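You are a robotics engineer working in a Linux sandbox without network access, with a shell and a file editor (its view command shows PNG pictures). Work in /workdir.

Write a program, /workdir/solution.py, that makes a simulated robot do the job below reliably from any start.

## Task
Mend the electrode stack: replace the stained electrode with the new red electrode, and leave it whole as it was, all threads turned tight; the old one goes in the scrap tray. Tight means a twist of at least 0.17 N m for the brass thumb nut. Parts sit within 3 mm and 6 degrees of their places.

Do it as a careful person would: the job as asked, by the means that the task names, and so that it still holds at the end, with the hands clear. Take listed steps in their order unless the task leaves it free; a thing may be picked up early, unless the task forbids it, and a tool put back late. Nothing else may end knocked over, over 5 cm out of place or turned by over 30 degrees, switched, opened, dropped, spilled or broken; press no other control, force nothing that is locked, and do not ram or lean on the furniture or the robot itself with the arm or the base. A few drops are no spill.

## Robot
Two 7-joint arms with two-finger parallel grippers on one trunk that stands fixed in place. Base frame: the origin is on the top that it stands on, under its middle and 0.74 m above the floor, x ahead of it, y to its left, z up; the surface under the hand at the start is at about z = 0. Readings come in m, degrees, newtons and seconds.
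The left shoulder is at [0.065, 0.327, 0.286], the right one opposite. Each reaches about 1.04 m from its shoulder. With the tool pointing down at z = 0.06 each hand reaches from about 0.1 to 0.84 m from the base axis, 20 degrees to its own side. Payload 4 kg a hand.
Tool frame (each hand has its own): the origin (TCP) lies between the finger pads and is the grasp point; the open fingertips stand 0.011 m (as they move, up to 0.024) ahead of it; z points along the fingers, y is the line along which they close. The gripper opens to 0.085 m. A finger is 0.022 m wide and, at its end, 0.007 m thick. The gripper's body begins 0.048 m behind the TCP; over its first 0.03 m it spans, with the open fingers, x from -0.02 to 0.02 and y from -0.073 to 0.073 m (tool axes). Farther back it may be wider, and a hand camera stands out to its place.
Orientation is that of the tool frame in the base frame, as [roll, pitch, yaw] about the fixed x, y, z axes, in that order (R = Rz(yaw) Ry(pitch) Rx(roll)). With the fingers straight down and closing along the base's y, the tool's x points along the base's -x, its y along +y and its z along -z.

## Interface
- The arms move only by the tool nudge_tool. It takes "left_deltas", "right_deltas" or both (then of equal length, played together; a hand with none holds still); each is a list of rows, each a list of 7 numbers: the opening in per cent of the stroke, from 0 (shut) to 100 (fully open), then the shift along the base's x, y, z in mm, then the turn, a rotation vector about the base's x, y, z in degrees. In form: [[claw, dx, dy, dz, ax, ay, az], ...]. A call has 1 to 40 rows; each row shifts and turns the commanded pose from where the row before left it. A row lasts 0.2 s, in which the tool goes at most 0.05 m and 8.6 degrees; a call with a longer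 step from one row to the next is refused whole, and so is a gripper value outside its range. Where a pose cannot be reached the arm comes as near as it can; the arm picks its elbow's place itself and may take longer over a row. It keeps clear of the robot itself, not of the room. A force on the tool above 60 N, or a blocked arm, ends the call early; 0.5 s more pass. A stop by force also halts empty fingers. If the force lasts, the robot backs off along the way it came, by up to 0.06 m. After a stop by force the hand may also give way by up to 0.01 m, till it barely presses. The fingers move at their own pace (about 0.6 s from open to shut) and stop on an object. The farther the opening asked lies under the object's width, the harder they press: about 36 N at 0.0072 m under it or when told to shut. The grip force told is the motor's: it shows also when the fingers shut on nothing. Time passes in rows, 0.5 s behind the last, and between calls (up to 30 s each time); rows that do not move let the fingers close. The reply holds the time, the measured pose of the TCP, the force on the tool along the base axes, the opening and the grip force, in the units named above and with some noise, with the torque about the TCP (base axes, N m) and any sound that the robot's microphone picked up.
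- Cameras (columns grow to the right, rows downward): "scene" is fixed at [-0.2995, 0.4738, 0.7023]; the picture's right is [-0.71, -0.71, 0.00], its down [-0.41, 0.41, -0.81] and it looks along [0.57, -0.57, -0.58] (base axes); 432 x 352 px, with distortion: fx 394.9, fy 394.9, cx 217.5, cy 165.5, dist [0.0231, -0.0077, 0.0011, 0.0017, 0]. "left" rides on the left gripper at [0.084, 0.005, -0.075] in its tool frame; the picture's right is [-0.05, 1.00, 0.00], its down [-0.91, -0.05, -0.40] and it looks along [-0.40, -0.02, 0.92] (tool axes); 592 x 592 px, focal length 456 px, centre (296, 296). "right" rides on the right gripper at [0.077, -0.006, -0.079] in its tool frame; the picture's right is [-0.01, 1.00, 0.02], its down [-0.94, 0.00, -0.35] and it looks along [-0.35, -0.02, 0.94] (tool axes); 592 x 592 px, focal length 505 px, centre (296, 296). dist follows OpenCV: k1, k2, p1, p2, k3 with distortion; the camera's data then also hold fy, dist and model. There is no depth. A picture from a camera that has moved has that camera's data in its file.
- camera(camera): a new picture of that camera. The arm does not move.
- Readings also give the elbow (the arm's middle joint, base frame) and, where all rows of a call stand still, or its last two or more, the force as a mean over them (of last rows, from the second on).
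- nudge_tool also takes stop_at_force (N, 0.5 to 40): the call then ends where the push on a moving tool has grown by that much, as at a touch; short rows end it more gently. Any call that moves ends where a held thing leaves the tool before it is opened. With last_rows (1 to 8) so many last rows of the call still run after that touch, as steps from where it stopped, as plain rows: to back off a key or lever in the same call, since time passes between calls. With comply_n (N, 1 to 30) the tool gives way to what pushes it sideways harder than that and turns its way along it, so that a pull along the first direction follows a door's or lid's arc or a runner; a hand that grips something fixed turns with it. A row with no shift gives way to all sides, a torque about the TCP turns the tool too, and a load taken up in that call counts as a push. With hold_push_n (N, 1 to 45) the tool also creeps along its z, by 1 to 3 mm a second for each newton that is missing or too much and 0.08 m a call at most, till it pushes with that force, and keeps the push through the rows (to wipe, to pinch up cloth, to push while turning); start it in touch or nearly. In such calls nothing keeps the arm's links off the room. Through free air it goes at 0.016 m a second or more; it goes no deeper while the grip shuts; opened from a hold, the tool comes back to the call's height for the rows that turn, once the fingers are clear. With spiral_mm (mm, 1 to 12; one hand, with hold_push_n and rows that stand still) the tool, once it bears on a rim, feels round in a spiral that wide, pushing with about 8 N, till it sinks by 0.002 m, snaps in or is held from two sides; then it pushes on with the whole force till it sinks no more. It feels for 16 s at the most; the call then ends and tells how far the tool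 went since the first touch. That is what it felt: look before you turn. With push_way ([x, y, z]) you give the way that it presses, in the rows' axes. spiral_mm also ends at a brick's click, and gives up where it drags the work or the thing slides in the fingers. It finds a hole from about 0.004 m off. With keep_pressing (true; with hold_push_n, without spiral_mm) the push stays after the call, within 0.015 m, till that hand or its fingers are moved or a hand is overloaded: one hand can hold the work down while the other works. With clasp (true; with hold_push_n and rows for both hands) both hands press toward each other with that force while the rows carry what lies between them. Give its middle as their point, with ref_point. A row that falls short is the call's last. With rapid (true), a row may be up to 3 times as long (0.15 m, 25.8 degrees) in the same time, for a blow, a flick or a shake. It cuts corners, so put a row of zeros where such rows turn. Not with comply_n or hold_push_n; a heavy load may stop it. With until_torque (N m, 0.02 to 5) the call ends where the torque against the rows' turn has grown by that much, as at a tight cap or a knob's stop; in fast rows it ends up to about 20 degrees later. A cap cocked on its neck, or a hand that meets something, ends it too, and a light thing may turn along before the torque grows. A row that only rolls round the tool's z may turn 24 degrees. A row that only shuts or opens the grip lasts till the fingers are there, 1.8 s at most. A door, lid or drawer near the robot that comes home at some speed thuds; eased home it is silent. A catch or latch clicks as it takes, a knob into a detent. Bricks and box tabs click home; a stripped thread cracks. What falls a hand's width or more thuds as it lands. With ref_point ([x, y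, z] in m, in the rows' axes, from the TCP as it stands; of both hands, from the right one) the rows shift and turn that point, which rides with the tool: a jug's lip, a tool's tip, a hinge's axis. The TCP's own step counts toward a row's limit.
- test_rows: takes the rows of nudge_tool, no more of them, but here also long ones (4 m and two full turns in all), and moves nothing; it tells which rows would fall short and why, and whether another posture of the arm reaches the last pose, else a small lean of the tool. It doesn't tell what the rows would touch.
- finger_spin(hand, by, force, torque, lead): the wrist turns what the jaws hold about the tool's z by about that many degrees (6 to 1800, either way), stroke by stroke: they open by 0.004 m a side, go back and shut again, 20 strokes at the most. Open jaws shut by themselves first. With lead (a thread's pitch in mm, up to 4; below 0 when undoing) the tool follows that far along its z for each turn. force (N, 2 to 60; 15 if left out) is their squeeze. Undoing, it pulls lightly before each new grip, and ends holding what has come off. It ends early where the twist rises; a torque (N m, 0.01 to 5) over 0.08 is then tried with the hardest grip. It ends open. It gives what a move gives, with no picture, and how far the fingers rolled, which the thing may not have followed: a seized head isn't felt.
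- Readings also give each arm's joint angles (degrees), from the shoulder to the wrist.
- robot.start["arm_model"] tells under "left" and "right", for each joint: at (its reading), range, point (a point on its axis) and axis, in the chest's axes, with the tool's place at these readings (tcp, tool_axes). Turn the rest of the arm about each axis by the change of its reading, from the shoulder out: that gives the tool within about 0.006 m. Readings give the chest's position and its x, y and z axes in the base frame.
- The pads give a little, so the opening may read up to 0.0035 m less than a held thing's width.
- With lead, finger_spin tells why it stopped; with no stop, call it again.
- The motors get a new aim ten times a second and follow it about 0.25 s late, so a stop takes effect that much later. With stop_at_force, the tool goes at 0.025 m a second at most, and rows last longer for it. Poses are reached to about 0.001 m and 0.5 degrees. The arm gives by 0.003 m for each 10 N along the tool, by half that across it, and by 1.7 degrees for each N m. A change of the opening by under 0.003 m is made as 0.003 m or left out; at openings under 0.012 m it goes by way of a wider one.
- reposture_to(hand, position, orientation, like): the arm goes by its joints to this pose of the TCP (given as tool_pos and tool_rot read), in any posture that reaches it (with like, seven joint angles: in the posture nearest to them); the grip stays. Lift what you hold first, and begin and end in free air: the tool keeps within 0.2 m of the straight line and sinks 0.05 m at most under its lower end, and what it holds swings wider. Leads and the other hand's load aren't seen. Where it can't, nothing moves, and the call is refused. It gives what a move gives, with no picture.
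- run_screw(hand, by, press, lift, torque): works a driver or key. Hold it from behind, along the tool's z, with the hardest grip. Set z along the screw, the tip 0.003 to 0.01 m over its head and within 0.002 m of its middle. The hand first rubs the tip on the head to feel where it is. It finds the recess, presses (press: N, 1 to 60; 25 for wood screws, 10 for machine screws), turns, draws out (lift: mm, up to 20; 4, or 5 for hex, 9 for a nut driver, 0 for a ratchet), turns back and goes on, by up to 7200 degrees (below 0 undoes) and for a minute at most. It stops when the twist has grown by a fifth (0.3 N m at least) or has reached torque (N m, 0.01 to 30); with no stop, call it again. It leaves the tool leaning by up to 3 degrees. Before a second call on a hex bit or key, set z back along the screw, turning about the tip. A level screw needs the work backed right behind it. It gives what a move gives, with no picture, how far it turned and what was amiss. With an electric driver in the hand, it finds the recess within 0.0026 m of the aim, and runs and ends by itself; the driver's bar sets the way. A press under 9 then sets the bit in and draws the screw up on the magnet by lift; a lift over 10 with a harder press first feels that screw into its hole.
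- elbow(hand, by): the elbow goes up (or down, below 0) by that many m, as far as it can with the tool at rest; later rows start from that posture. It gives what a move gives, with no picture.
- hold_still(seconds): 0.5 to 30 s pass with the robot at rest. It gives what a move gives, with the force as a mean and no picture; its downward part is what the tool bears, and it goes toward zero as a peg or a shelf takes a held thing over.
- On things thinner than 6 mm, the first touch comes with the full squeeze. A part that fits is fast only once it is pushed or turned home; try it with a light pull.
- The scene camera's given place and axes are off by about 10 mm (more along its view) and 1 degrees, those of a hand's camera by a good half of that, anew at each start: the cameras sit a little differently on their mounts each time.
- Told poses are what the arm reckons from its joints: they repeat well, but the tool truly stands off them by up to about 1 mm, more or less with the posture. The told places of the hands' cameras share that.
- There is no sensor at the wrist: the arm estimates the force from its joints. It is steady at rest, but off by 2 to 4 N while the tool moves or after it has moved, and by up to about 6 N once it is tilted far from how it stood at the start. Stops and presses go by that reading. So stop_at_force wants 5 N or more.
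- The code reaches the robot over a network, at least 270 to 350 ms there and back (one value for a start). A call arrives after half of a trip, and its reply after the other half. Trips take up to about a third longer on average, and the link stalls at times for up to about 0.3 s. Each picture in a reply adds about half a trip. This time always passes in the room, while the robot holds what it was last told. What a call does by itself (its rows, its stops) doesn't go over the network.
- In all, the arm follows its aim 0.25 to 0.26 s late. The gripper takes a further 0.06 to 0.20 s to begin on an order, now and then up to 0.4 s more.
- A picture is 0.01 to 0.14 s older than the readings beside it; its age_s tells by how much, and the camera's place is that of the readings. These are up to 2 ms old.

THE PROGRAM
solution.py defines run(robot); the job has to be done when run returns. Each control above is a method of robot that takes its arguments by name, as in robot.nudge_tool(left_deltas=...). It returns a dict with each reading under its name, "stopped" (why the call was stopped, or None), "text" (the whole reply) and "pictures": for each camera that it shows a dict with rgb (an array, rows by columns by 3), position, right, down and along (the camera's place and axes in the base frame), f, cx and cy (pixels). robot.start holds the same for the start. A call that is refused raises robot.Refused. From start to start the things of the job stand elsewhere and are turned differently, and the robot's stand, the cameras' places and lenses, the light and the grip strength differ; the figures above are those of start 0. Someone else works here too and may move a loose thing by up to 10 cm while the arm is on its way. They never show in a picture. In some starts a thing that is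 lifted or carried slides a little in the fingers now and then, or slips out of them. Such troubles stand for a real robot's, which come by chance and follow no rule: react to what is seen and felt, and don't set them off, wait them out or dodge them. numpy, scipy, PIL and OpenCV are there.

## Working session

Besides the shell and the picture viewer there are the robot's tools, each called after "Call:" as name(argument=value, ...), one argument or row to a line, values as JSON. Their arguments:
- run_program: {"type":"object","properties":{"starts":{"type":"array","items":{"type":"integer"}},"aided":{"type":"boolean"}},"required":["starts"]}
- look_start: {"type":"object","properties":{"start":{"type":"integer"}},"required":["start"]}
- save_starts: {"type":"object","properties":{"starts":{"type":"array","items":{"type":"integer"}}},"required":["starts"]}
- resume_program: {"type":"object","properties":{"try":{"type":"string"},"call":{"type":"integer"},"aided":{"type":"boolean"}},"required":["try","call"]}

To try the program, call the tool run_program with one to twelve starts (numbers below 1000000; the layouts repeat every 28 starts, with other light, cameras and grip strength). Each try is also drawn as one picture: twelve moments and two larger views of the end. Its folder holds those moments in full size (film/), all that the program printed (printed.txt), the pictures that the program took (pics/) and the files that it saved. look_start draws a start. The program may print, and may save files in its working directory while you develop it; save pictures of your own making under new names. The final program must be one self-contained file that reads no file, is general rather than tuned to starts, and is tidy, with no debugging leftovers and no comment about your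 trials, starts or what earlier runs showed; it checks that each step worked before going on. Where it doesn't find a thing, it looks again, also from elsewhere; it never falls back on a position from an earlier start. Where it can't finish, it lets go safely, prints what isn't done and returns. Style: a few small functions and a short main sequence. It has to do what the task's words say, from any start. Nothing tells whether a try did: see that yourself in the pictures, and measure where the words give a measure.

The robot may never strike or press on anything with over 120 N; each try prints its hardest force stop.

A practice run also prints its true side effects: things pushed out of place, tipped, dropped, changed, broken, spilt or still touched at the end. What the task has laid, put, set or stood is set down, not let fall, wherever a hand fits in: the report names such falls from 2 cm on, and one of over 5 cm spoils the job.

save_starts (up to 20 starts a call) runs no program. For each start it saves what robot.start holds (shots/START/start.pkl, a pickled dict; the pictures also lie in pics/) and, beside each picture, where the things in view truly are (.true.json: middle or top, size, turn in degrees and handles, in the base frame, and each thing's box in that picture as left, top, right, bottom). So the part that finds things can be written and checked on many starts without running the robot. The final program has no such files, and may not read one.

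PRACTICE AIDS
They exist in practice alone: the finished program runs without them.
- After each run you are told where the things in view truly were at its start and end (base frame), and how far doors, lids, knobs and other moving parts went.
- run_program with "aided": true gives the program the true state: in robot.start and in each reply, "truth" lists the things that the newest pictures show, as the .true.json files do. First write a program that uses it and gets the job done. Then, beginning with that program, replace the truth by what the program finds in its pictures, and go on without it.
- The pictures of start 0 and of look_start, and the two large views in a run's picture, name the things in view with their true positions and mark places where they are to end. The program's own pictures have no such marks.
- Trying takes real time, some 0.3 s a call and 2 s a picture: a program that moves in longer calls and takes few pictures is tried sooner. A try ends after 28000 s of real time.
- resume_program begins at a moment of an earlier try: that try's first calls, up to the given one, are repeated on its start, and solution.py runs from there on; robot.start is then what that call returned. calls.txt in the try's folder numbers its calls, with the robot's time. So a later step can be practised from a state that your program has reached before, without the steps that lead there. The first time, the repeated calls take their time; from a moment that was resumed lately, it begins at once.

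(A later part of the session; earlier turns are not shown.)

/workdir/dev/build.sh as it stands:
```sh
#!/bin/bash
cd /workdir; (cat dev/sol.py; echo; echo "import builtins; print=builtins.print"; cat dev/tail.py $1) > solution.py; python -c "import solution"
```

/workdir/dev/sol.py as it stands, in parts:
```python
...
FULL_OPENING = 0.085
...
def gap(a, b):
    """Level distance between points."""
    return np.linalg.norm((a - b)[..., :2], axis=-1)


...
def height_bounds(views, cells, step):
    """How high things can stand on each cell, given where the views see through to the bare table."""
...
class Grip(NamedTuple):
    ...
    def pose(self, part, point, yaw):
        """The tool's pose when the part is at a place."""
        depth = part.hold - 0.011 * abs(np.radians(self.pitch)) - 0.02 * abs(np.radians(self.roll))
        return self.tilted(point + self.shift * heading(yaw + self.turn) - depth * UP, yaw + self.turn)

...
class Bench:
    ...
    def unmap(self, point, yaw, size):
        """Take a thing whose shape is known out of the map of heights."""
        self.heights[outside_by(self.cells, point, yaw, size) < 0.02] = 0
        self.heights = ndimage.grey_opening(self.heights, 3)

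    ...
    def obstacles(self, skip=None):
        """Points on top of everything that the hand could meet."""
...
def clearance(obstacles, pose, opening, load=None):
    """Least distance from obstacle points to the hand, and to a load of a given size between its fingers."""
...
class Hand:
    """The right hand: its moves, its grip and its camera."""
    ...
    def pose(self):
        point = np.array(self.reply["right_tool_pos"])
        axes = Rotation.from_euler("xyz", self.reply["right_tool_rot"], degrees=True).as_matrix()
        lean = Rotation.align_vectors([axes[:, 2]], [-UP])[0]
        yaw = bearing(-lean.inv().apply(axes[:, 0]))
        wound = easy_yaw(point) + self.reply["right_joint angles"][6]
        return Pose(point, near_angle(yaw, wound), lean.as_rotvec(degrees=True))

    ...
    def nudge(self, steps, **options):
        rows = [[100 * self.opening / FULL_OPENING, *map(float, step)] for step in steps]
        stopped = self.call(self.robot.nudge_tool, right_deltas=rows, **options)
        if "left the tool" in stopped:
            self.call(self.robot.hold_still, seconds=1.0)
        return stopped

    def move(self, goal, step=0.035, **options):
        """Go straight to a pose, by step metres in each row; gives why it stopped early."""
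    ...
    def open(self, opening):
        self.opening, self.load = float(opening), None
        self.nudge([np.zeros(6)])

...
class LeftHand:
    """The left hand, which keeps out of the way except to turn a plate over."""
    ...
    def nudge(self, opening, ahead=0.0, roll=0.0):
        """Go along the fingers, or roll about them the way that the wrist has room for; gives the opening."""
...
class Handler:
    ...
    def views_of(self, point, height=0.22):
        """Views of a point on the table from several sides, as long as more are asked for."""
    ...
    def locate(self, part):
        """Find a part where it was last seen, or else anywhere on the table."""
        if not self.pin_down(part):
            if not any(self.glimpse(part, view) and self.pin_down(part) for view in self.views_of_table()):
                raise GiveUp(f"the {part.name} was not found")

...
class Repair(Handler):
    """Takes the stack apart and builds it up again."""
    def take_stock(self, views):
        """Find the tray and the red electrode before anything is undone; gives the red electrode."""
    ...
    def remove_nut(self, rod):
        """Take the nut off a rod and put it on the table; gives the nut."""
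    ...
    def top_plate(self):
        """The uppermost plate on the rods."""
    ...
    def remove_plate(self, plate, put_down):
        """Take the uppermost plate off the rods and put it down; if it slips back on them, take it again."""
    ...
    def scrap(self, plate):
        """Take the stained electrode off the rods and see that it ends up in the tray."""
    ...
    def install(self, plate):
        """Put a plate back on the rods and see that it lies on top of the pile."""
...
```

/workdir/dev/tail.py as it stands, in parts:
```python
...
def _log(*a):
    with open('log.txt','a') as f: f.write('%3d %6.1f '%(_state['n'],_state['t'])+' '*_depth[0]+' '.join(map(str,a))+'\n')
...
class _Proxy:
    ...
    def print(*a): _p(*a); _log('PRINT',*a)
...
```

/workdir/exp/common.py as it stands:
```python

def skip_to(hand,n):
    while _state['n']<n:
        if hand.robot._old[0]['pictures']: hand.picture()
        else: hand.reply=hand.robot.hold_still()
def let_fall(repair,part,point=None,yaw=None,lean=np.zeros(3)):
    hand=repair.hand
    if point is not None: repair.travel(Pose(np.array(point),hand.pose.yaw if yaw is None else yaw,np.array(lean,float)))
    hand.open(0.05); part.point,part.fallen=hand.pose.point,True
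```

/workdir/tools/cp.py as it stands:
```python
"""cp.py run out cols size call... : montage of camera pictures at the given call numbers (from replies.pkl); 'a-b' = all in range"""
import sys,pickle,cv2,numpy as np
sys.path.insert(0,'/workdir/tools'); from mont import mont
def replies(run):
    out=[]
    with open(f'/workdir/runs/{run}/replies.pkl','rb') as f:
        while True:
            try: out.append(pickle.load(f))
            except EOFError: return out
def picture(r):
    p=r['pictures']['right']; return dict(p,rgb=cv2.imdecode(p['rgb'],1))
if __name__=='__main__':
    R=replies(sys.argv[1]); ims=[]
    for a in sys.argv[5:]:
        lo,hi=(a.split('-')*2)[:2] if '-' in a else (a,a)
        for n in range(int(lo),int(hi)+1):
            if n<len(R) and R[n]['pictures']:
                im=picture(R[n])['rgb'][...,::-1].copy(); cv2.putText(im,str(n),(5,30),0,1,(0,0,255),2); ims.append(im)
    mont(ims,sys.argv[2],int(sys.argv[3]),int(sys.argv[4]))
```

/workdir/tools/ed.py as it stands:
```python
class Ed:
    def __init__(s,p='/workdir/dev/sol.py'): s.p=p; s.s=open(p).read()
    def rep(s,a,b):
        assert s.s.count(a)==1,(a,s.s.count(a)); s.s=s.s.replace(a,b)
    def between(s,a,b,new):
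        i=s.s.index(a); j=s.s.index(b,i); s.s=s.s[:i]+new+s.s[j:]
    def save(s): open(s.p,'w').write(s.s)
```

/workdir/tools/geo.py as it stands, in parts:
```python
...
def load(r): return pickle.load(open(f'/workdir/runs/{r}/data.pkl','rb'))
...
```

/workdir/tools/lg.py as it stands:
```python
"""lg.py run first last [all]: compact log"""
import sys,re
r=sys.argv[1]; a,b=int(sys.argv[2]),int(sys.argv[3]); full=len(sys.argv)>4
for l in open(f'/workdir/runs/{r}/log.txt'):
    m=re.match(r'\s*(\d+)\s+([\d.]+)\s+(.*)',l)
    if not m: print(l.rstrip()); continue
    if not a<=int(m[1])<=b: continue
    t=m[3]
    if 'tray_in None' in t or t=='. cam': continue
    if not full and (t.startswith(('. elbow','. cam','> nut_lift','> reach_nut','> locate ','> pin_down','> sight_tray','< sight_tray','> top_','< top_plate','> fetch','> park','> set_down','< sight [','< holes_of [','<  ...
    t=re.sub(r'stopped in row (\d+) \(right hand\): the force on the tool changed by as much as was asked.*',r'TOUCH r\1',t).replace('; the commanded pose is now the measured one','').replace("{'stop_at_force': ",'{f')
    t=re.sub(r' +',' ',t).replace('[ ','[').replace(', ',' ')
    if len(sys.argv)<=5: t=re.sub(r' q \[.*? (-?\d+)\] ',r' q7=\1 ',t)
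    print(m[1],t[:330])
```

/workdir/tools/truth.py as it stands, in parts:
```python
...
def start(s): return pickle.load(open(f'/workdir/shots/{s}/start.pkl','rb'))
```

```bash
cd /workdir && cat > /tmp/e6.py <<'EOF'
import sys; sys.path.insert(0,'/workdir/tools')
from ed import Ed
e=Ed()
e.rep('''        if self.hand.width < 0.02:
            self.hand.open(0.045)
''','')
e.rep('''            if plate.fallen and self.top_plate().name == plate.name:
                continue
            self.bench.pile_top -= plate.size[2]
            self.bench.parts.append(plate)
            if plate.fallen:
                self.locate(plate)
            return
''','''            if plate.fallen:
                self.hand.open(plate.opening)
                if self.top_plate().name == plate.name:
                    continue
                self.locate(plate)
            self.bench.pile_top -= plate.size[2]
            self.bench.parts.append(plate)
            return
''')
e.between('    excess = [np.stack','\n\n# ----','''    excess = np.array([[np.maximum(low - x, x - high), np.abs(y) - half, z - front] for low, high, half, front in boxes])
    distances = np.linalg.norm(np.maximum(excess, 0), axis=1) + np.minimum(excess.max(axis=1), 0)
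    return distances.min(initial=1)
'''.replace('np.abs(y)','abs(y)'))
e.rep('bench, obstacles, opening = self.bench, self.bench.obstacles(part), part.opening','bench, obstacles = self.bench, self.bench.obstacles(part)')
e.rep('clearance(obstacles, pose, opening) > 0.012','clearance(obstacles, pose, part.opening) > 0.012')
e.rep('clearance(obstacles, level, opening, part.size','clearance(obstacles, level, part.opening, part.size')
e.rep('hand, left, opening = self.hand, LeftHand(self.hand), plate.opening','hand, left = self.hand, LeftHand(self.hand)')
e.rep('left.nudge(opening, ahead=0.08)','left.nudge(plate.opening, ahead=0.08)')
e.rep('hand.open(opening)\n','hand.open(plate.opening)\n')
e.rep('left.nudge(opening)\n','left.nudge(plate.opening)\n')
e.rep('left.nudge(opening, ahead=-0.08)','left.nudge(plate.opening, ahead=-0.08)')
e.save()
EOF
python /tmp/e6.py; awk 'length>120{print FILENAME": "FNR": "length}' dev/sol.py
cat > exp/slip1.py <<'EOF'
REPLAY=('041_start64',106)
_done=set()
def slip(self,part,off):
    hand=self.hand
    if off is not None: hand.move(hand.pose._replace(point=hand.pose.point+off))
    hand.robot.nudge_tool(right_deltas=[[100*(part.size[1]+0.004)/FULL_OPENING,0,0,0,0,0,0]])
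    hand.nudge([np.zeros(6)])
PLAN={'thumb nut':[None],'clamp bar':[None,np.array([0.004,0,0.004])],'blue electrode':[np.array([-0.02,0,0])],'purple electrode':[None],'yellow electrode':[np.array([0.025,0.01,0])],'stained electrode':[None,np.array([0,-0.05,0])]}
def wrap(f):
    def g(self,part):
        if PLAN.get(part.name) and gap(self.hand.pose.point,self.bench.middle)<0.05: slip(self,part,PLAN[part.name].pop(0))
        return f(self,part)
    return g
Repair.park=wrap(Repair.park); Repair.lay_in_tray=wrap(Repair.lay_in_tray)
def mend(repair,views,to_do):
    red=repair.take_stock(views)
    hand=repair.hand; rods=repair.bench.rods
    nuts=[repair.remove_nut(rods[0])]
    skip_to(hand,106); hand.opening=.041
    nuts.append(repair.remove_nut(rods[1]))
    good = []
    while (plate := repair.top_plate()).colour != "brown":
        repair.remove_plate(plate, repair.park)
        good.append(plate)
    repair.scrap(plate)
    for plate in [red, *reversed(good)]:
        repair.install(plate)
EOF
dev/build.sh "exp/common.py exp/slip1.py"
```

```text
(no output)
```

Call:
resume_program(
  try="runs/041_start64",
  call=106,
  aided=true,
)

```text
start 64: the program ran to its end; ended at 1205 s after 290 calls; force stops 0; side effects: none; picture: runs/043_start64/film.png
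truly, at the start (base frame, m): white electrode middle [0.27, 0.033, 0.023], turned -75.0 degrees; green electrode middle [0.27, 0.033, 0.041], turned -75.0 degrees; red electrode middle [0.227, 0.187, 0.007], turned 92.0 degrees; yellow electrode middle [0.27, 0.033, 0.076], turned -75.0 degrees; purple electrode middle [0.27, 0.033, 0.093], turned -75.0 degrees; blue electrode middle [0.27, 0.033, 0.11], turned -75.0 degrees; clamp bar middle [0.27, 0.033, 0.125], turned -75.0 degrees; brass thumb nut middle [0.26, 0.073, 0.14], turned -75.0 degrees; brass thumb nut middle [0.28, -0.007, 0.14], turned -75.0 degrees; stained electrode middle [0.27, 0.033, 0.059], turned -75.0 degrees; scrap tray inside top [0.211, -0.21, 0.003], turned -72.0 degrees; leaflet middle [0.504, 0.055, 0.131], turned -57.0 degrees; scrap tray middle [0.211, -0.21, 0.012], turned -72.0 degrees
truly, at the end (base frame, m): white electrode middle [0.27, 0.033, 0.023], turned -76.0 degrees; green electrode middle [0.27, 0.033, 0.042], turned -75.0 degrees; red electrode middle [0.27, 0.034, 0.059], turned 105.0 degrees; yellow electrode middle [0.385, 0.076, 0.007], turned -64.0 degrees; purple electrode middle [0.132, 0.131, 0.007], turned -75.0 degrees; blue electrode middle [0.099, -0.157, 0.007], turned -100.0 degrees; clamp bar middle [0.429, -0.052, 0.005], turned -59.0 degrees; brass thumb nut middle [0.164, 0.036, 0.006], turned 83.0 degrees; brass thumb nut middle [0.182, -0.028, 0.006], turned 163.0 degrees; stained electrode middle [0.211, -0.215, 0.011], turned 110.0 degrees; leaflet middle [0.544, 0.072, 0.131], turned -64.0 degrees
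the clamp bar slipped out of the fingers
the clamp bar slipped out of the fingers
the blue electrode slipped out of the fingers
the purple electrode slipped out of the fingers
the yellow electrode slipped out of the fingers
the stained electrode slipped out of the fingers
the stained electrode slipped out of the fingers
Stopped: there is no room to take hold of the yellow electrode. Not done: stained electrode to the scrap tray; stack rebuilt with the red electrode; both nuts tight.
calls 396 sim 1204.3 cpu 9
```

```bash
cd /workdir && grep -E "finge|PRINT|choose_grip|drag|< pin_down|leaflet|is_in_tray|thread_on|roll_plate|heard" runs/043_start64/log.txt | awk '$1>106' | sed -E 's/ +/ /g; s/\[[-0-9., ]+\] \[[-0-9., ]+\] F.*e0\.[0-9]+//' | cut -c1-200
```

```text
111 689.9 . finge 0 {'by': -1800, 'lead': -1.0}  fingers rolled: -181.0 strokes: 6 stopped: it turns too hard, or the strokes slip, at about 0.61 N m
114 700.4 . finge 0 {'by': 90, 'lead': 1.0}  fingers rolled: 90.0 strokes: 2
121 718.8 . finge 0 {'by': -1800, 'lead': -1.0}  fingers rolled: -180.0 strokes: 2 stopped: it has come off its thread and is still held
140 755.7 PRINT the clamp bar slipped out of the fingers
153 774.8 PRINT the clamp bar slipped out of the fingers
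157 778.8 . cam TRUE blue electrode [0.269, 0.033, 0.111] y-76.0 t0 z[0.102, 0.119]; clamp bar [0.429, -0.052, 0.005] y-59.0 t180 z[-0.002, 0.011]; leaflet [0.51, 0.059, 0.131] y-58.0 t0 z[-0.002, 0.2
168 796.3 < pin_down True <clamp bar [ 0.429 -0.05 0.0102] -58.3 fallen>
178 814.7 . nudge 1  heard: thud
179 816.2 PRINT the blue electrode slipped out of the fingers
201 851.6 < pin_down False <blue electrode [0.25 0.0328 0.1861] 0.0 fallen>
209 866.2 < pin_down True <blue electrode [ 0.1047 -0.1507 0.0154] 77.1 fallen>
220 888.9 PRINT the purple electrode slipped out of the fingers
246 943.2 PRINT the yellow electrode slipped out of the fingers
250 946.8 . cam TRUE yellow electrode [0.385, 0.076, 0.007] y-64.0 t180 z[-0.002, 0.016]; leaflet [0.544, 0.072, 0.131] y-64.0 t0 z[-0.002, 0.264];
255 952.4 < pin_down True <yellow electrode [0.3843 0.0776 0.0139] -63.1 fallen TILT180>
271 982.6 PRINT the stained electrode slipped out of the fingers
281 1003.4 . nudge 1  heard: thud
282 1004.8 PRINT the stained electrode slipped out of the fingers
297 1025.8 < pin_down True <stained electrode [ 0.1233 -0.0694 0.0145] -53.0 fallen>
297 1025.8 > is_in_tray <stained electrode [ 0.1233 -0.0694 0.0145] -53.0 fallen>
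301 1031.9 < pin_down True <stained electrode [ 0.1225 -0.0689 0.0131] -53.1 fallen>
304 1036.1 < is_in_tray False
309 1042.2 < pin_down True <stained electrode [ 0.1223 -0.0682 0.0143] -53.0 fallen>
309 1042.2 < choose_grip G(180, 0, 14, 0, 0.008)
327 1079.3 < pin_down True <stained electrode [ 0.3593 -0.108 0.0141] 105.9>
327 1079.3 < choose_grip G(180, 0, 0, 0, 0.016)
342 1106.4 > is_in_tray <stained electrode [ 0.2106 -0.215 0.0155] -69.3>
347 1112.0 < pin_down True <stained electrode [ 0.2109 -0.2153 0.0178] -68.9>
353 1127.0 < is_in_tray True
358 1136.8 < pin_down True <red electrode [0.2272 0.1873 0.0174] -87.1>
358 1136.8 < choose_grip G(0, 0, 0, 0, 0.016)
368 1153.5 < pin_down True <red electrode [0.2613 0.2341 0.0157] -87.1>
368 1153.5 < choose_grip G(0, 0, 0, 0, 0.016)
377 1169.2 > thread_on <red electrode [0.2613 0.2341 0.0157] -87.1> [0.2699 0.0333 0.1476] 0.0671
385 1188.2 < thread_on True
394 1200.0 < pin_down True <yellow electrode [0.3843 0.0769 0.0139] -63.1 fallen TILT180>
394 1200.0 < choose_grip None
394 1200.0 > drag_clear <yellow electrode [0.3843 0.0769 0.0139] -63.1 fallen TILT180>
394 1200.0 ! drag_clear GiveUp('there is no room to take hold of the yellow electrode')
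394 1200.0 PRINT Stopped: there is no room to take hold of the yellow electrode. Not done: stained electrode to the scrap tray; stack rebuilt with the red electrode; both nuts tight.
396 1204.3 PRINT calls 396 sim 1204.3 cpu 9
```

View /workdir/runs/043_start64/film.png

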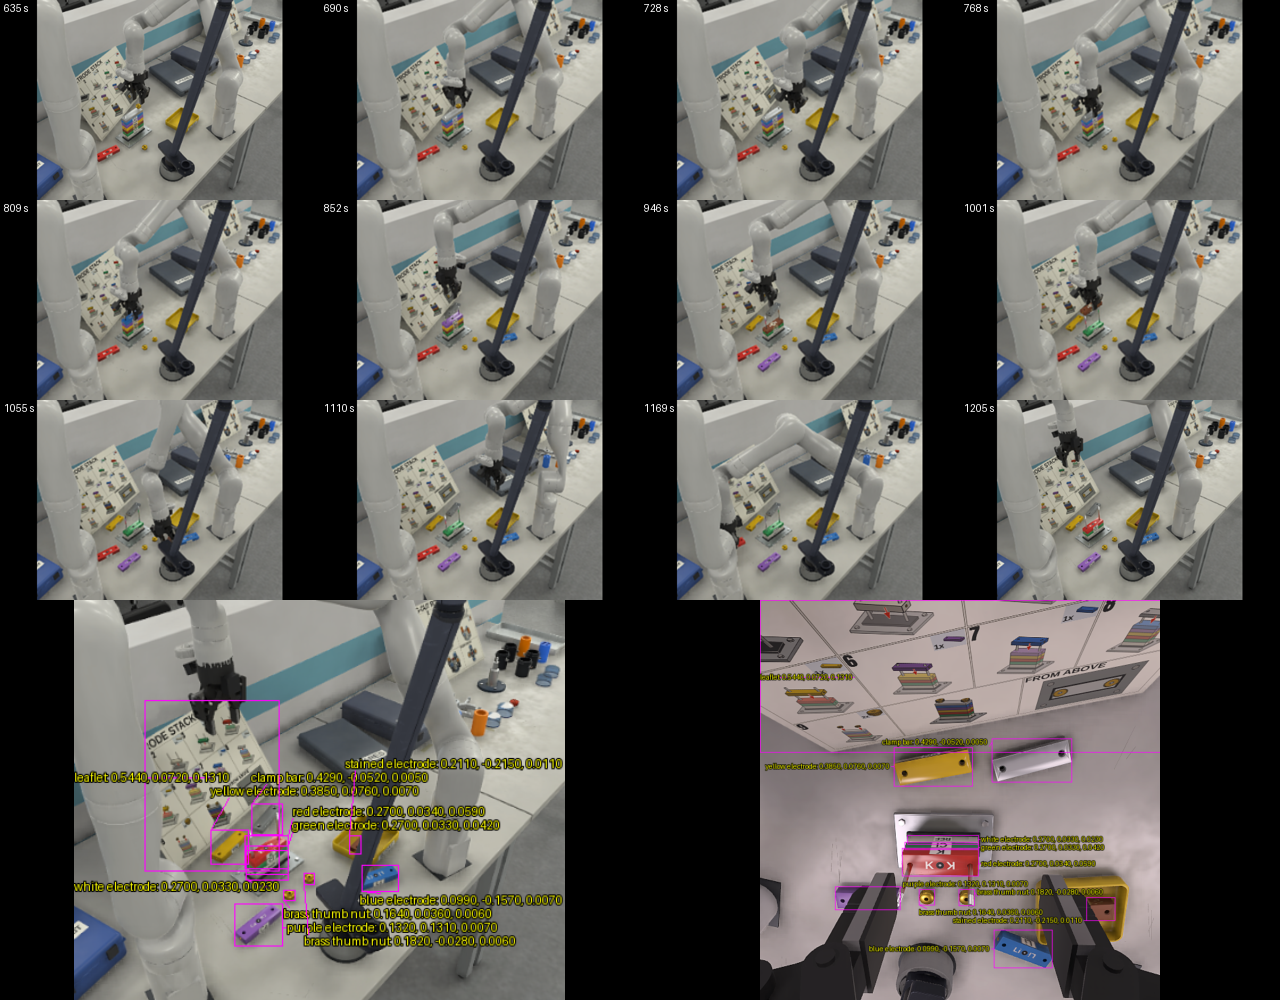

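```bash
cd /workdir && cat > /tmp/e7.py <<'EOF'
import sys; sys.path.insert(0,'/workdir/tools')
from ed import Ed
e=Ed()
e.rep('''    def drag_clear(self, part):
''','''    def remap(self, part):
        """Look again at how high things stand round a part, which may have shoved them aside."""
        bench, views = self.bench, list(self.views_of(part.point, 0.3))
        bench.heights = np.minimum(bench.heights, height_bounds(views, bench.cells, bench.CELL))
        bench.unmap(part.point, part.yaw, part.size - 0.02)

    def drag_clear(self, part):
''')
e.rep('''            self.drag_clear(part)
''','''            self.remap(part)
            self.drag_clear(part)
''')
e.save()
EOF
python /tmp/e7.py
cat > exp/stress.py <<'EOF'
_inj={'rng':None,'count':0,'at':None,'hand':None,'left':5}
_grasp=Hand.grasp
def grasp(self,part):
    ok=_grasp(self,part)
    if _inj['rng'] is None: _inj['rng']=np.random.default_rng(int(abs(self.robot.start['pictures']['right']['rgb'].sum()))+SEED)
    r=_inj['rng']; _inj.update(count=0,hand=self,at=r.integers(1,5) if ok and not part.fallen and not part.tilt and _inj['left'] and r.random()<P_SLIP else None)
    return ok
Hand.grasp=grasp
SEED=0; P_SLIP=0.3
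def HOOK(robot,name,k):
    h=_inj['hand']
    if name=='nudge_tool' and h and h.load and _inj['at'] and 'right_deltas' in k:
        _inj['count']+=1
        if _inj['count']==_inj['at']:
            rows=[list(r) for r in k['right_deltas']]; i=_inj['rng'].integers(0,len(rows)); rows=rows[:i+2]
            for r in rows[i:]: r[0]=100*(h.width+0.005)/FULL_OPENING
            robot.nudge_tool(**dict(k,right_deltas=rows)); _inj['left']-=1
            _log('INJECT',h.load.name,'call',_inj['at'],'row',i,'of',len(k['right_deltas']))
            return robot.nudge_tool(right_deltas=[[0]*7])
    return getattr(robot,name)(**k)
EOF
dev/build.sh "exp/stress.py"
```

```text
(no output)
```

Call:
run_program(
  starts=[66,67,68,69,70,71,72,73],
  aided=true,
)

```text
start 66: the program ran to its end; ended at 2146 s after 638 calls; force stops 0; side effects: none; picture: runs/044_start66/film.png
truly, at the start (base frame, m): white electrode middle [0.323, 0.042, 0.015], turned -100.0 degrees; green electrode middle [0.323, 0.042, 0.032], turned -100.0 degrees; red electrode middle [0.223, 0.129, 0.0], turned -112.0 degrees; yellow electrode middle [0.323, 0.042, 0.064], turned -100.0 degrees; purple electrode middle [0.323, 0.042, 0.08], turned -100.0 degrees; blue electrode middle [0.323, 0.042, 0.096], turned -100.0 degrees; clamp bar middle [0.323, 0.042, 0.11], turned -100.0 degrees; brass thumb nut middle [0.329, 0.08, 0.124], turned 157.0 degrees; brass thumb nut middle [0.316, 0.004, 0.124], turned -100.0 degrees; stained electrode middle [0.323, 0.042, 0.048], turned -100.0 degrees; leaflet middle [0.574, 0.06, 0.124], turned -89.0 degrees; spares case middle [0.38, -0.422, 0.018], turned -59.0 degrees
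truly, at the end (base frame, m): white electrode middle [0.323, 0.042, 0.014], turned -100.0 degrees; green electrode middle [0.323, 0.042, 0.031], turned -100.0 degrees; red electrode middle [0.322, 0.042, 0.048], turned -100.0 degrees; yellow electrode middle [0.322, 0.042, 0.064], turned -100.0 degrees; purple electrode middle [0.322, 0.042, 0.08], turned -99.0 degrees; blue electrode middle [0.323, 0.042, 0.096], turned -100.0 degrees; clamp bar middle [0.322, 0.041, 0.11], turned -99.0 degrees; brass thumb nut middle [0.329, 0.08, 0.123], turned 114.0 degrees; brass thumb nut middle [0.316, 0.004, 0.123], turned 173.0 degrees; stained electrode middle [0.158, -0.089, 0.004], turned -99.0 degrees; scrap tray inside top [0.159, -0.09, -0.004], turned -100.0 degrees; leaflet middle [0.574, 0.06, 0.124], turned -89.0 degrees; scrap tray middle [0.159, -0.09, 0.004], turned -100.0 degrees
the thumb nut slipped out of the fingers
the clamp bar slipped out of the fingers
the stained electrode slipped out of the fingers
the purple electrode slipped out of the fingers
the blue electrode slipped out of the fingers
calls 633 sim 2145.6 cpu 13

start 67: the program ran to its end; ended at 1614 s after 544 calls; force stops 0; side effects: none; picture: runs/044_start67/film.png
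truly, at the start (base frame, m): white electrode middle [0.248, 0.034, 0.016], turned -94.0 degrees; green electrode middle [0.248, 0.034, 0.034], turned -94.0 degrees; red electrode middle [0.249, 0.172, 0.0], turned -152.0 degrees; yellow electrode middle [0.248, 0.034, 0.067], turned -94.0 degrees; purple electrode middle [0.248, 0.034, 0.084], turned -94.0 degrees; blue electrode middle [0.248, 0.034, 0.101], turned -94.0 degrees; clamp bar middle [0.248, 0.034, 0.116], turned -94.0 degrees; brass thumb nut middle [0.251, 0.074, 0.131], turned 44.0 degrees; brass thumb nut middle [0.246, -0.006, 0.13], turned 37.0 degrees; stained electrode middle [0.248, 0.034, 0.051], turned -94.0 degrees; scrap tray inside top [0.139, -0.147, -0.004], turned -135.0 degrees; leaflet middle [0.497, 0.077, 0.125], turned -96.0 degrees; service case middle [0.473, 0.499, 0.028], turned -106.0 degrees
truly, at the end (base frame, m): white electrode middle [0.249, 0.034, 0.016], turned -93.0 degrees; green electrode middle [0.249, 0.035, 0.033], turned -93.0 degrees; red electrode middle [0.248, 0.034, 0.05], turned -94.0 degrees; yellow electrode middle [0.248, 0.035, 0.067], turned -94.0 degrees; purple electrode middle [0.248, 0.035, 0.084], turned -94.0 degrees; blue electrode middle [0.248, 0.034, 0.1], turned -93.0 degrees; clamp bar middle [0.248, 0.034, 0.115], turned -94.0 degrees; brass thumb nut middle [0.251, 0.074, 0.129], turned -17.0 degrees; brass thumb nut middle [0.246, -0.006, 0.129], turned -49.0 degrees; stained electrode middle [0.138, -0.149, 0.005], turned -136.0 degrees; scrap tray inside top [0.139, -0.147, -0.004], turned -135.0 degrees; leaflet middle [0.497, 0.077, 0.125], turned -96.0 degrees; scrap tray middle [0.139, -0.147, 0.005], turned -135.0 degrees
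the clamp bar slipped out of the fingers
the clamp bar slipped out of the fingers
the purple electrode slipped out of the fingers
the purple electrode slipped out of the fingers
calls 540 sim 1614.0 cpu 12

start 68: the program ran to its end; ended at 1981 s after 722 calls; force stops 0; side effects: none; picture: runs/044_start68/film.png
truly, at the start (base frame, m): white electrode middle [0.328, 0.025, 0.019], turned -98.0 degrees; green electrode middle [0.328, 0.025, 0.035], turned -98.0 degrees; red electrode middle [0.211, 0.166, 0.004], turned -58.0 degrees; yellow electrode middle [0.328, 0.025, 0.067], turned -98.0 degrees; purple electrode middle [0.328, 0.025, 0.082], turned -98.0 degrees; blue electrode middle [0.328, 0.025, 0.098], turned -98.0 degrees; clamp bar middle [0.328, 0.025, 0.112], turned -98.0 degrees; brass thumb nut middle [0.333, 0.062, 0.125], turned -98.0 degrees; brass thumb nut middle [0.322, -0.011, 0.126], turned -124.0 degrees; stained electrode middle [0.328, 0.025, 0.051], turned -98.0 degrees; scrap tray inside top [0.308, -0.134, 0.0], turned -108.0 degrees; leaflet middle [0.573, 0.007, 0.129], turned -82.0 degrees; scrap tray middle [0.308, -0.134, 0.009], turned -108.0 degrees; spares case middle [0.449, -0.416, 0.023], turned -114.0 degrees; service case middle [0.588, 0.446, 0.03], turned -113.0 degrees
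truly, at the end (base frame, m): white electrode middle [0.328, 0.025, 0.019], turned -98.0 degrees; green electrode middle [0.328, 0.025, 0.035], turned -98.0 degrees; red electrode middle [0.327, 0.026, 0.051], turned -98.0 degrees; yellow electrode middle [0.328, 0.026, 0.067], turned -97.0 degrees; purple electrode middle [0.328, 0.026, 0.082], turned -98.0 degrees; blue electrode middle [0.327, 0.025, 0.098], turned -98.0 degrees; clamp bar middle [0.327, 0.026, 0.112], turned -98.0 degrees; brass thumb nut middle [0.333, 0.062, 0.125], turned 9.0 degrees; brass thumb nut middle [0.322, -0.011, 0.125], turned -180.0 degrees; stained electrode middle [0.307, -0.136, 0.008], turned -108.0 degrees; scrap tray inside top [0.308, -0.134, 0.0], turned -108.0 degrees; scrap tray middle [0.308, -0.134, 0.009], turned -108.0 degrees; leaflet middle [0.573, 0.007, 0.129], turned -82.0 degrees
the clamp bar slipped out of the fingers
the blue electrode slipped out of the fingers
the blue electrode slipped out of the fingers
the purple electrode slipped out of the fingers
the red electrode slipped out of the fingers
the thumb nut slipped out of the fingers
the thumb nut slipped out of the fingers
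calls 717 sim 1980.9 cpu 18

start 69: the program ran to its end; ended at 1259 s after 470 calls; force stops 0; side effects: none; picture: runs/044_start69/film.png
truly, at the start (base frame, m): white electrode middle [0.296, 0.03, 0.022], turned -78.0 degrees; green electrode middle [0.296, 0.03, 0.038], turned -78.0 degrees; red electrode middle [0.177, 0.194, 0.007], turned 176.0 degrees; yellow electrode middle [0.296, 0.03, 0.069], turned -78.0 degrees; purple electrode middle [0.296, 0.03, 0.085], turned -78.0 degrees; blue electrode middle [0.296, 0.03, 0.101], turned -78.0 degrees; clamp bar middle [0.296, 0.03, 0.114], turned -78.0 degrees; brass thumb nut middle [0.288, 0.066, 0.128], turned -144.0 degrees; brass thumb nut middle [0.303, -0.007, 0.128], turned 152.0 degrees; stained electrode middle [0.296, 0.03, 0.054], turned -78.0 degrees; scrap tray inside top [0.2, -0.186, 0.003], turned -57.0 degrees; leaflet middle [0.436, 0.192, 0.132], turned -79.0 degrees; scrap tray middle [0.2, -0.186, 0.011], turned -57.0 degrees
truly, at the end (base frame, m): white electrode middle [0.296, 0.03, 0.021], turned -78.0 degrees; green electrode middle [0.296, 0.03, 0.038], turned -78.0 degrees; red electrode middle [0.296, 0.03, 0.053], turned 101.0 degrees; yellow electrode middle [0.296, 0.03, 0.069], turned -78.0 degrees; purple electrode middle [0.296, 0.03, 0.085], turned -78.0 degrees; blue electrode middle [0.296, 0.03, 0.1], turned -79.0 degrees; clamp bar middle [0.295, 0.03, 0.114], turned -78.0 degrees; brass thumb nut middle [0.288, 0.066, 0.127], turned 63.0 degrees; brass thumb nut middle [0.057, 0.004, 0.01], turned -165.0 degrees; stained electrode middle [0.201, -0.188, 0.011], turned -56.0 degrees; scrap tray inside top [0.2, -0.186,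 0.003], turned -57.0 degrees; scrap tray middle [0.2, -0.186, 0.011], turned -57.0 degrees
the thumb nut slipped out of the fingers
the clamp bar slipped out of the fingers
the stained electrode slipped out of the fingers
the red electrode slipped out of the fingers
the purple electrode slipped out of the fingers
Stopped: there is no room to take hold of the thumb nut. Not done: both nuts tight.
calls 465 sim 1258.9 cpu 12

start 70: the program ran to its end; ended at 1406 s after 621 calls; force stops 0; side effects: ion na was dropped, not set down; picture: runs/044_start70/film.png
truly, at the start (base frame, m): white electrode middle [0.171, 0.033, 0.019], turned -56.0 degrees; green electrode middle [0.171, 0.033, 0.036], turned -56.0 degrees; red electrode middle [0.108, -0.012, 0.004], turned 123.0 degrees; yellow electrode middle [0.171, 0.033, 0.067], turned -56.0 degrees; purple electrode middle [0.171, 0.033, 0.082], turned -56.0 degrees; blue electrode middle [0.171, 0.033, 0.098], turned -56.0 degrees; clamp bar middle [0.171, 0.033, 0.111], turned -56.0 degrees; brass thumb nut middle [0.15, 0.064, 0.125], turned -130.0 degrees; brass thumb nut middle [0.191, 0.003, 0.125], turned -41.0 degrees; stained electrode middle [0.171, 0.033, 0.051], turned -56.0 degrees; scrap tray inside top [0.181, -0.157, 0.001], turned -60.0 degrees; leaflet middle [0.353, 0.148, 0.129], turned -43.0 degrees; spares case middle [0.567, -0.219, 0.024], turned -44.0 degrees
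truly, at the end (base frame, m): white electrode middle [0.171, 0.033, 0.019], turned -56.0 degrees; green electrode middle [0.17, 0.034, 0.036], turned -55.0 degrees; red electrode middle [0.171, 0.033, 0.051], turned -57.0 degrees; yellow electrode middle [0.171, 0.033, 0.067], turned -56.0 degrees; purple electrode middle [0.17, 0.034, 0.082], turned -56.0 degrees; blue electrode middle [0.373, -0.091, 0.004], turned -56.0 degrees; clamp bar middle [0.297, -0.09, 0.003], turned -24.0 degrees; brass thumb nut middle [0.084, 0.117, 0.004], turned -139.0 degrees; brass thumb nut middle [0.293, -0.027, 0.004], turned 139.0 degrees; stained electrode middle [0.18, -0.155, 0.008], turned -59.0 degrees; scrap tray inside top [0.176, -0.154, 0.001], turned -59.0 degrees; leaflet middle [0.353, 0.148, 0.129], turned -43.0 degrees; spares case middle [0.567, -0.219, 0.024], turned -44.0 degrees; scrap tray middle [0.176, -0.154, 0.009], turned -59.0 degrees
the yellow electrode slipped out of the fingers
the red electrode slipped out of the fingers
the red electrode slipped out of the fingers
the yellow electrode slipped out of the fingers
the purple electrode slipped out of the fingers
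Stopped: the blue electrode could not be picked up. Not done: stack rebuilt with the red electrode; both nuts tight.
calls 617 sim 1406.2 cpu 23

start 71: the program ran to its end; ended at 1674 s after 583 calls; force stops 0; side effects: none; picture: runs/044_start71/film.png
truly, at the start (base frame, m): white electrode middle [0.234, -0.054, 0.018], turned -95.0 degrees; green electrode middle [0.234, -0.054, 0.036], turned -95.0 degrees; red electrode middle [0.053, 0.123, 0.002], turned 136.0 degrees; yellow electrode middle [0.234, -0.054, 0.07], turned -95.0 degrees; purple electrode middle [0.234, -0.054, 0.086], turned -95.0 degrees; blue electrode middle [0.234, -0.054, 0.103], turned -95.0 degrees; clamp bar middle [0.234, -0.054, 0.118], turned -95.0 degrees; brass thumb nut middle [0.237, -0.014, 0.132], turned -95.0 degrees; brass thumb nut middle [0.23, -0.094, 0.134], turned 169.0 degrees; stained electrode middle [0.234, -0.054, 0.053], turned -95.0 degrees; scrap tray inside top [0.059, -0.173, -0.002], turned -81.0 degrees; leaflet middle [0.439, -0.094, 0.127], turned -81.0 degrees; spares case middle [0.339, -0.529, 0.021], turned -110.0 degrees
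truly, at the end (base frame, m): white electrode middle [0.234, -0.054, 0.018], turned -95.0 degrees; green electrode middle [0.234, -0.054, 0.035], turned -95.0 degrees; red electrode middle [0.234, -0.054, 0.052], turned 85.0 degrees; yellow electrode middle [0.234, -0.054, 0.069], turned -95.0 degrees; purple electrode middle [0.234, -0.054, 0.086], turned -95.0 degrees; blue electrode middle [0.234, -0.054, 0.103], turned -94.0 degrees; clamp bar middle [0.234, -0.054, 0.117], turned -95.0 degrees; brass thumb nut middle [0.237, -0.014, 0.132], turned -71.0 degrees; brass thumb nut middle [0.23, -0.094, 0.131], turned -76.0 degrees; stained electrode middle [0.061, -0.177, 0.007], turned 120.0 degrees; scrap tray inside top [0.059, -0.173, -0.002], turned -81.0 degrees; leaflet middle [0.439, -0.094, 0.127], turned -81.0 degrees; scrap tray middle [0.059, -0.173, 0.007], turned -81.0 degrees
the yellow electrode slipped out of the fingers
the blue electrode slipped out of the fingers
the thumb nut slipped out of the fingers
the thumb nut slipped out of the fingers
the thumb nut slipped out of the fingers
calls 578 sim 1674.1 cpu 16

start 72: the program ran to its end; ended at 1837 s after 621 calls; force stops 0; side effects: none; picture: runs/044_start72/film.png
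truly, at the start (base frame, m): white electrode middle [0.318, 0.014, 0.019], turned -104.0 degrees; green electrode middle [0.318, 0.014, 0.036], turned -104.0 degrees; yellow electrode middle [0.318, 0.014, 0.07], turned -104.0 degrees; purple electrode middle [0.318, 0.014, 0.086], turned -104.0 degrees; blue electrode middle [0.318, 0.014, 0.103], turned -104.0 degrees; clamp bar middle [0.318, 0.014, 0.118], turned -104.0 degrees; brass thumb nut middle [0.328, 0.052, 0.132], turned -92.0 degrees; brass thumb nut middle [0.309, -0.025, 0.134], turned -30.0 degrees; stained electrode middle [0.318, 0.014, 0.053], turned -104.0 degrees; scrap tray inside top [0.149, -0.047, -0.001], turned -86.0 degrees; leaflet middle [0.521, 0.083, 0.127], turned -101.0 degrees
truly, at the end (base frame, m): white electrode middle [0.318, 0.014, 0.018], turned -104.0 degrees; green electrode middle [0.318, 0.014, 0.036], turned -104.0 degrees; red electrode middle [0.318, 0.013, 0.052], turned -104.0 degrees; yellow electrode middle [0.318, 0.014, 0.069], turned -104.0 degrees; purple electrode middle [0.318, 0.014, 0.086], turned -105.0 degrees; blue electrode middle [0.318, 0.013, 0.102], turned -104.0 degrees; clamp bar middle [0.318, 0.014, 0.117], turned -104.0 degrees; brass thumb nut middle [0.328, 0.052, 0.131], turned -131.0 degrees; brass thumb nut middle [0.309, -0.025, 0.131], turned -77.0 degrees; stained electrode middle [0.148, -0.047, 0.007], turned -66.0 degrees; scrap tray inside top [0.149, -0.047, -0.001], turned -86.0 degrees; leaflet middle [0.521, 0.083, 0.127], turned -101.0 degrees; scrap tray middle [0.149, -0.047, 0.008], turned -86.0 degrees
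the clamp bar slipped out of the fingers
the blue electrode slipped out of the fingers
the red electrode slipped out of the fingers
the thumb nut slipped out of the fingers
the thumb nut slipped out of the fingers
calls 616 sim 1836.9 cpu 15

start 73: the program ran to its end; ended at 1777 s after 629 calls; force stops 0; side effects: none; picture: runs/044_start73/film.png
truly, at the start (base frame, m): white electrode middle [0.252, 0.009, 0.014], turned -95.0 degrees; green electrode middle [0.252, 0.009, 0.031], turned -95.0 degrees; red electrode middle [0.279, 0.146, -0.001], turned 101.0 degrees; yellow electrode middle [0.252, 0.009, 0.062], turned -95.0 degrees; purple electrode middle [0.252, 0.009, 0.078], turned -95.0 degrees; blue electrode middle [0.252, 0.009, 0.093], turned -95.0 degrees; clamp bar middle [0.252, 0.009, 0.107], turned -95.0 degrees; brass thumb nut middle [0.256, 0.046, 0.121], turned -60.0 degrees; brass thumb nut middle [0.249, -0.028, 0.122], turned 132.0 degrees; stained electrode middle [0.252, 0.009, 0.046], turned -95.0 degrees; scrap tray inside top [0.139, -0.153, -0.005], turned -134.0 degrees; leaflet middle [0.483, -0.056, 0.124], turned -97.0 degrees; spares case middle [0.379, -0.435, 0.077], turned -89.0 degrees; service case middle [0.472, 0.435, 0.025], turned -84.0 degrees
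truly, at the end (base frame, m): white electrode middle [0.252, 0.009, 0.014], turned -95.0 degrees; green electrode middle [0.252, 0.009, 0.03], turned -95.0 degrees; red electrode middle [0.252, 0.009, 0.046], turned 85.0 degrees; yellow electrode middle [0.252, 0.01, 0.062], turned -95.0 degrees; purple electrode middle [0.252, 0.01, 0.077], turned -95.0 degrees; blue electrode middle [0.253, 0.01, 0.093], turned -95.0 degrees; clamp bar middle [0.252, 0.009, 0.107], turned -95.0 degrees; brass thumb nut middle [0.256, 0.046, 0.12], turned -2.0 degrees; brass thumb nut middle [0.249, -0.028, 0.12], turned -145.0 degrees; stained electrode middle [0.141, -0.154, 0.003], turned -136.0 degrees; scrap tray inside top [0.139, -0.153, -0.005], turned -134.0 degrees; leaflet middle [0.484, -0.056, 0.124], turned -97.0 degrees; scrap tray middle [0.139, -0.153, 0.004], turned -134.0 degrees
the thumb nut slipped out of the fingers
the stained electrode slipped out of the fingers
the stained electrode slipped out of the fingers
the yellow electrode slipped out of the fingers
the purple electrode slipped out of the fingers
calls 624 sim 1776.4 cpu 16
```

```bash
cd /workdir
cp dev/sol.py dev/sol_v4.py
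cat > tools/ev.py <<'EOF'
"""ev.py run a b: key events"""
import sys,re
for l in open(f'/workdir/runs/{sys.argv[1]}/log.txt'):
    m=re.match(r'\s*(\d+)\s+([\d.]+)\s+(.*)',l)
    if m and int(sys.argv[2])<=int(m[1])<=int(sys.argv[3]) and re.search(sys.argv[4] if len(sys.argv)>4 else 'INJECT|PRINT|choose_grip|> drag|< pin_down|< is_in_tray|< thread_on|> roll_plate|> tip_nut|still_there False|< pick False',m[3]):
        print(m[1],re.sub(r' +',' ',m[3]).replace('[ ','[')[:200])
EOF
python tools/ev.py 044_start70 440 560; echo; python tools/ev.py 044_start69 60 140;  python tools/ev.py 044_start69 420 470
```

```text
441 < pin_down True <purple electrode [0.2877 -0.2039 0.011 ] -59.6 fallen>
441 < choose_grip G(0, 0, 0, 0, 0.016)
458 < pin_down True <purple electrode [0.3558 -0.3633 0.0119] -56.1>
458 < choose_grip G(0, 0, 0, 0, 0.016)
474 < thread_on True
483 < pin_down True <blue electrode [0.3715 -0.0915 0.011 ] -55.9>
483 < choose_grip G(0, 0, 0, 0, 0.016)
491 < pick False
496 < pin_down True <blue electrode [0.3717 -0.0914 0.011 ] -56.0>
496 < choose_grip G(0, 0, 0, 0, 0.016)
505 < pick False
510 < pin_down True <blue electrode [0.3715 -0.0912 0.012 ] -56.0>
510 < choose_grip G(0, 0, 0, 0, 0.016)
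519 < pick False
524 < pin_down True <blue electrode [0.3714 -0.0913 0.0115] -56.0>
524 < choose_grip G(0, 0, 0, 0, 0.016)
533 < pick False
538 < pin_down True <blue electrode [0.3714 -0.0913 0.0112] -56.0>
538 < choose_grip G(0, 0, 0, 0, 0.016)
548 < pick False
553 < pin_down True <blue electrode [0.3714 -0.0911 0.0117] -56.0>
553 < choose_grip G(0, 0, 0, 0, 0.016)

88 INJECT thumb nut call 4 row 2 of 4
89 PRINT the thumb nut slipped out of the fingers
102 < pin_down True <thumb nut [0.1811 0.0825 0.0145] 240.0 fallen>
111 INJECT clamp bar call 3 row 4 of 5
112 PRINT the clamp bar slipped out of the fingers
121 < pin_down True <clamp bar [0.3641 -0.1446 0.0105] -71.6 fallen>
454 < pin_down True <thumb nut [0.0564 0.0033 0.0143] 95.0 fallen TILT90>
454 < choose_grip None
463 > drag_clear <thumb nut [0.0564 0.0033 0.0143] 95.0 fallen TILT90>
463 PRINT Stopped: there is no room to take hold of the thumb nut. Not done: both nuts tight.
465 PRINT calls 465 sim 1258.9 cpu 12
```

```bash
cd /workdir && python tools/lg.py 044_start70 483 491 all | cut -c1-200; python tools/ev.py 044_start70 0 483 'INJECT|TRUE.*clamp|set_down <clamp' | cut -c1-260 | tail -12; echo;  python tools/ev.py 044_start69 100 454 'INJECT|TRUE.*nut' | cut -c1-260; python tools/cp.py 044_start70 /tmp/m.png 3 400 481-490;  python tools/cp.py 044_start69 /tmp/m2.png 3 400 448-456
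```

```text
483 < holes_of [[0.3505 -0.0606 0.0118] [0.3917 -0.1216 0.0118]]
483 < pin_down True <blue electrode [0.3715 -0.0915 0.011 ] -55.9>
483 < choose_grip G(0 0 0 0 0.016)
484 . nudge 1 [0.3155 -0.0958 0.2202] [-179.7 0.0 124.3] F [-0.8 0.6 1.0] w 0.045 q7=61 e0.68 hardest press of base trunk or arm so far: 66 N stops so far: 3
485 . nudge 2 [0.3714 -0.0918 0.2194] [179.9 -0.4 123.8] F [0.2 0.0 -0.1] w 0.045 q7=64 e0.67 hardest press of base trunk or arm so far: 66 N stops so far: 3
486 . nudge 5 [0.3708 -0.0913 0.0663] [179.9 0.1 123.8] F [0.0 0.8 1.0] w 0.045 q7=49 e0.61 hardest press of base trunk or arm so far: 66 N stops so far: 3
487 < still_there True
488 . nudge 12 {f6} [0.3717 -0.0913 0.0299] [179.9 0.0 124.3] F [-1.7 -0.5 2.6] w 0.045 q7=45 e0.59 hardest press of base trunk or arm so far: 66 N stops so far: 3 TOUCH r12
489 . nudge 9 {f6} [0.372 -0.0913 0.03 ] [179.9 0.0 124.2] F [-1.7 -0.4 2.9] w 0.045 q7=45 e0.59 hardest press of base trunk or arm so far: 66 N stops so far: 3 TOUCH r4
490 . nudge 1 [0.3721 -0.0912 0.0308] [179.8 0.1 124.2] F [-1.1 -0.4 2.7] w 0.045 q7=45 e0.60 hardest press of base trunk or arm so far: 66 N stops so far: 3
491 . nudge 3 [0.3712 -0.0916 0.0668] [-179.8 0.3 124.2] F [-0.5 0.0 1.1] w 0.045 q7=49 e0.61 hardest press of base trunk or arm so far: 66 N stops so far: 3
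491 < pick False
491 > pick <blue electrode [0.3715 -0.0915 0.011 ] -55.9>
491 > locate <blue electrode [0.3715 -0.0915 0.011 ] -55.9>
491 > pin_down <blue electrode [0.3715 -0.0915 0.011 ] -55.9>
6 . cam TRUE white electrode [0.171, 0.033, 0.019] y-56.0 t0 z[0.01, 0.028]; green electrode [0.171, 0.033, 0.036] y-56.0 t0 z[0.028, 0.043]; red electrode [0.108, -0.012, 0.004] y123.0 t0 z[-0.003, 0.0
101 > set_down <clamp bar None 0.0> [0.276 -0.108 0.0082] -55.9683
111 . cam TRUE clamp bar [0.278, -0.107, 0.003] y-56.0 t0 z[-0.003, 0.008];
145 INJECT yellow electrode call 1 row 6 of 17
207 INJECT red electrode call 3 row 19 of 29
213 . cam TRUE green electrode [0.17, 0.034, 0.036] y-55.0 t0 z[0.028, 0.043]; red electrode [0.299, -0.18, 0.011] y-63.0 t90 z[-0.003, 0.026]; clamp bar [0.297, -0.092, 0.003] y-23.0 t0 z[-0.003, 0.008];
408 INJECT yellow electrode call 4 row 0 of 1
429 INJECT purple electrode call 3 row 4 of 13

111 INJECT clamp bar call 3 row 4 of 5
177 INJECT stained electrode call 1 row 19 of 20
216 INJECT red electrode call 4 row 0 of 1
274 INJECT purple electrode call 3 row 0 of 6
281 . cam TRUE purple electrode [0.201, 0.138, 0.007] y-31.0 t0 z[-0.001, 0.015]; brass thumb nut [0.057, 0.005, 0.01] y-164.0 t90 z[-0.002, 0.022];
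302 . cam TRUE purple electrode [0.261, 0.18, 0.007] y-78.0 t0 z[-0.001, 0.015]; brass thumb nut [0.057, 0.004, 0.01] y-165.0 t90 z[-0.004, 0.024];
420 . cam TRUE brass thumb nut [0.288, 0.066, 0.132] y27.0 t0 z[0.124, 0.139];
429 . cam TRUE brass thumb nut [0.288, 0.066, 0.129] y138.0 t0 z[0.122, 0.137];
436 . cam TRUE white electrode [0.296, 0.03, 0.021] y-78.0 t0 z[0.012, 0.03]; red electrode [0.296, 0.03, 0.053] y101.0 t0 z[0.045, 0.062]; blue electrode [0.296, 0.03, 0.1] y-79.0 t0 z[0.092, 0.108]; cla
```

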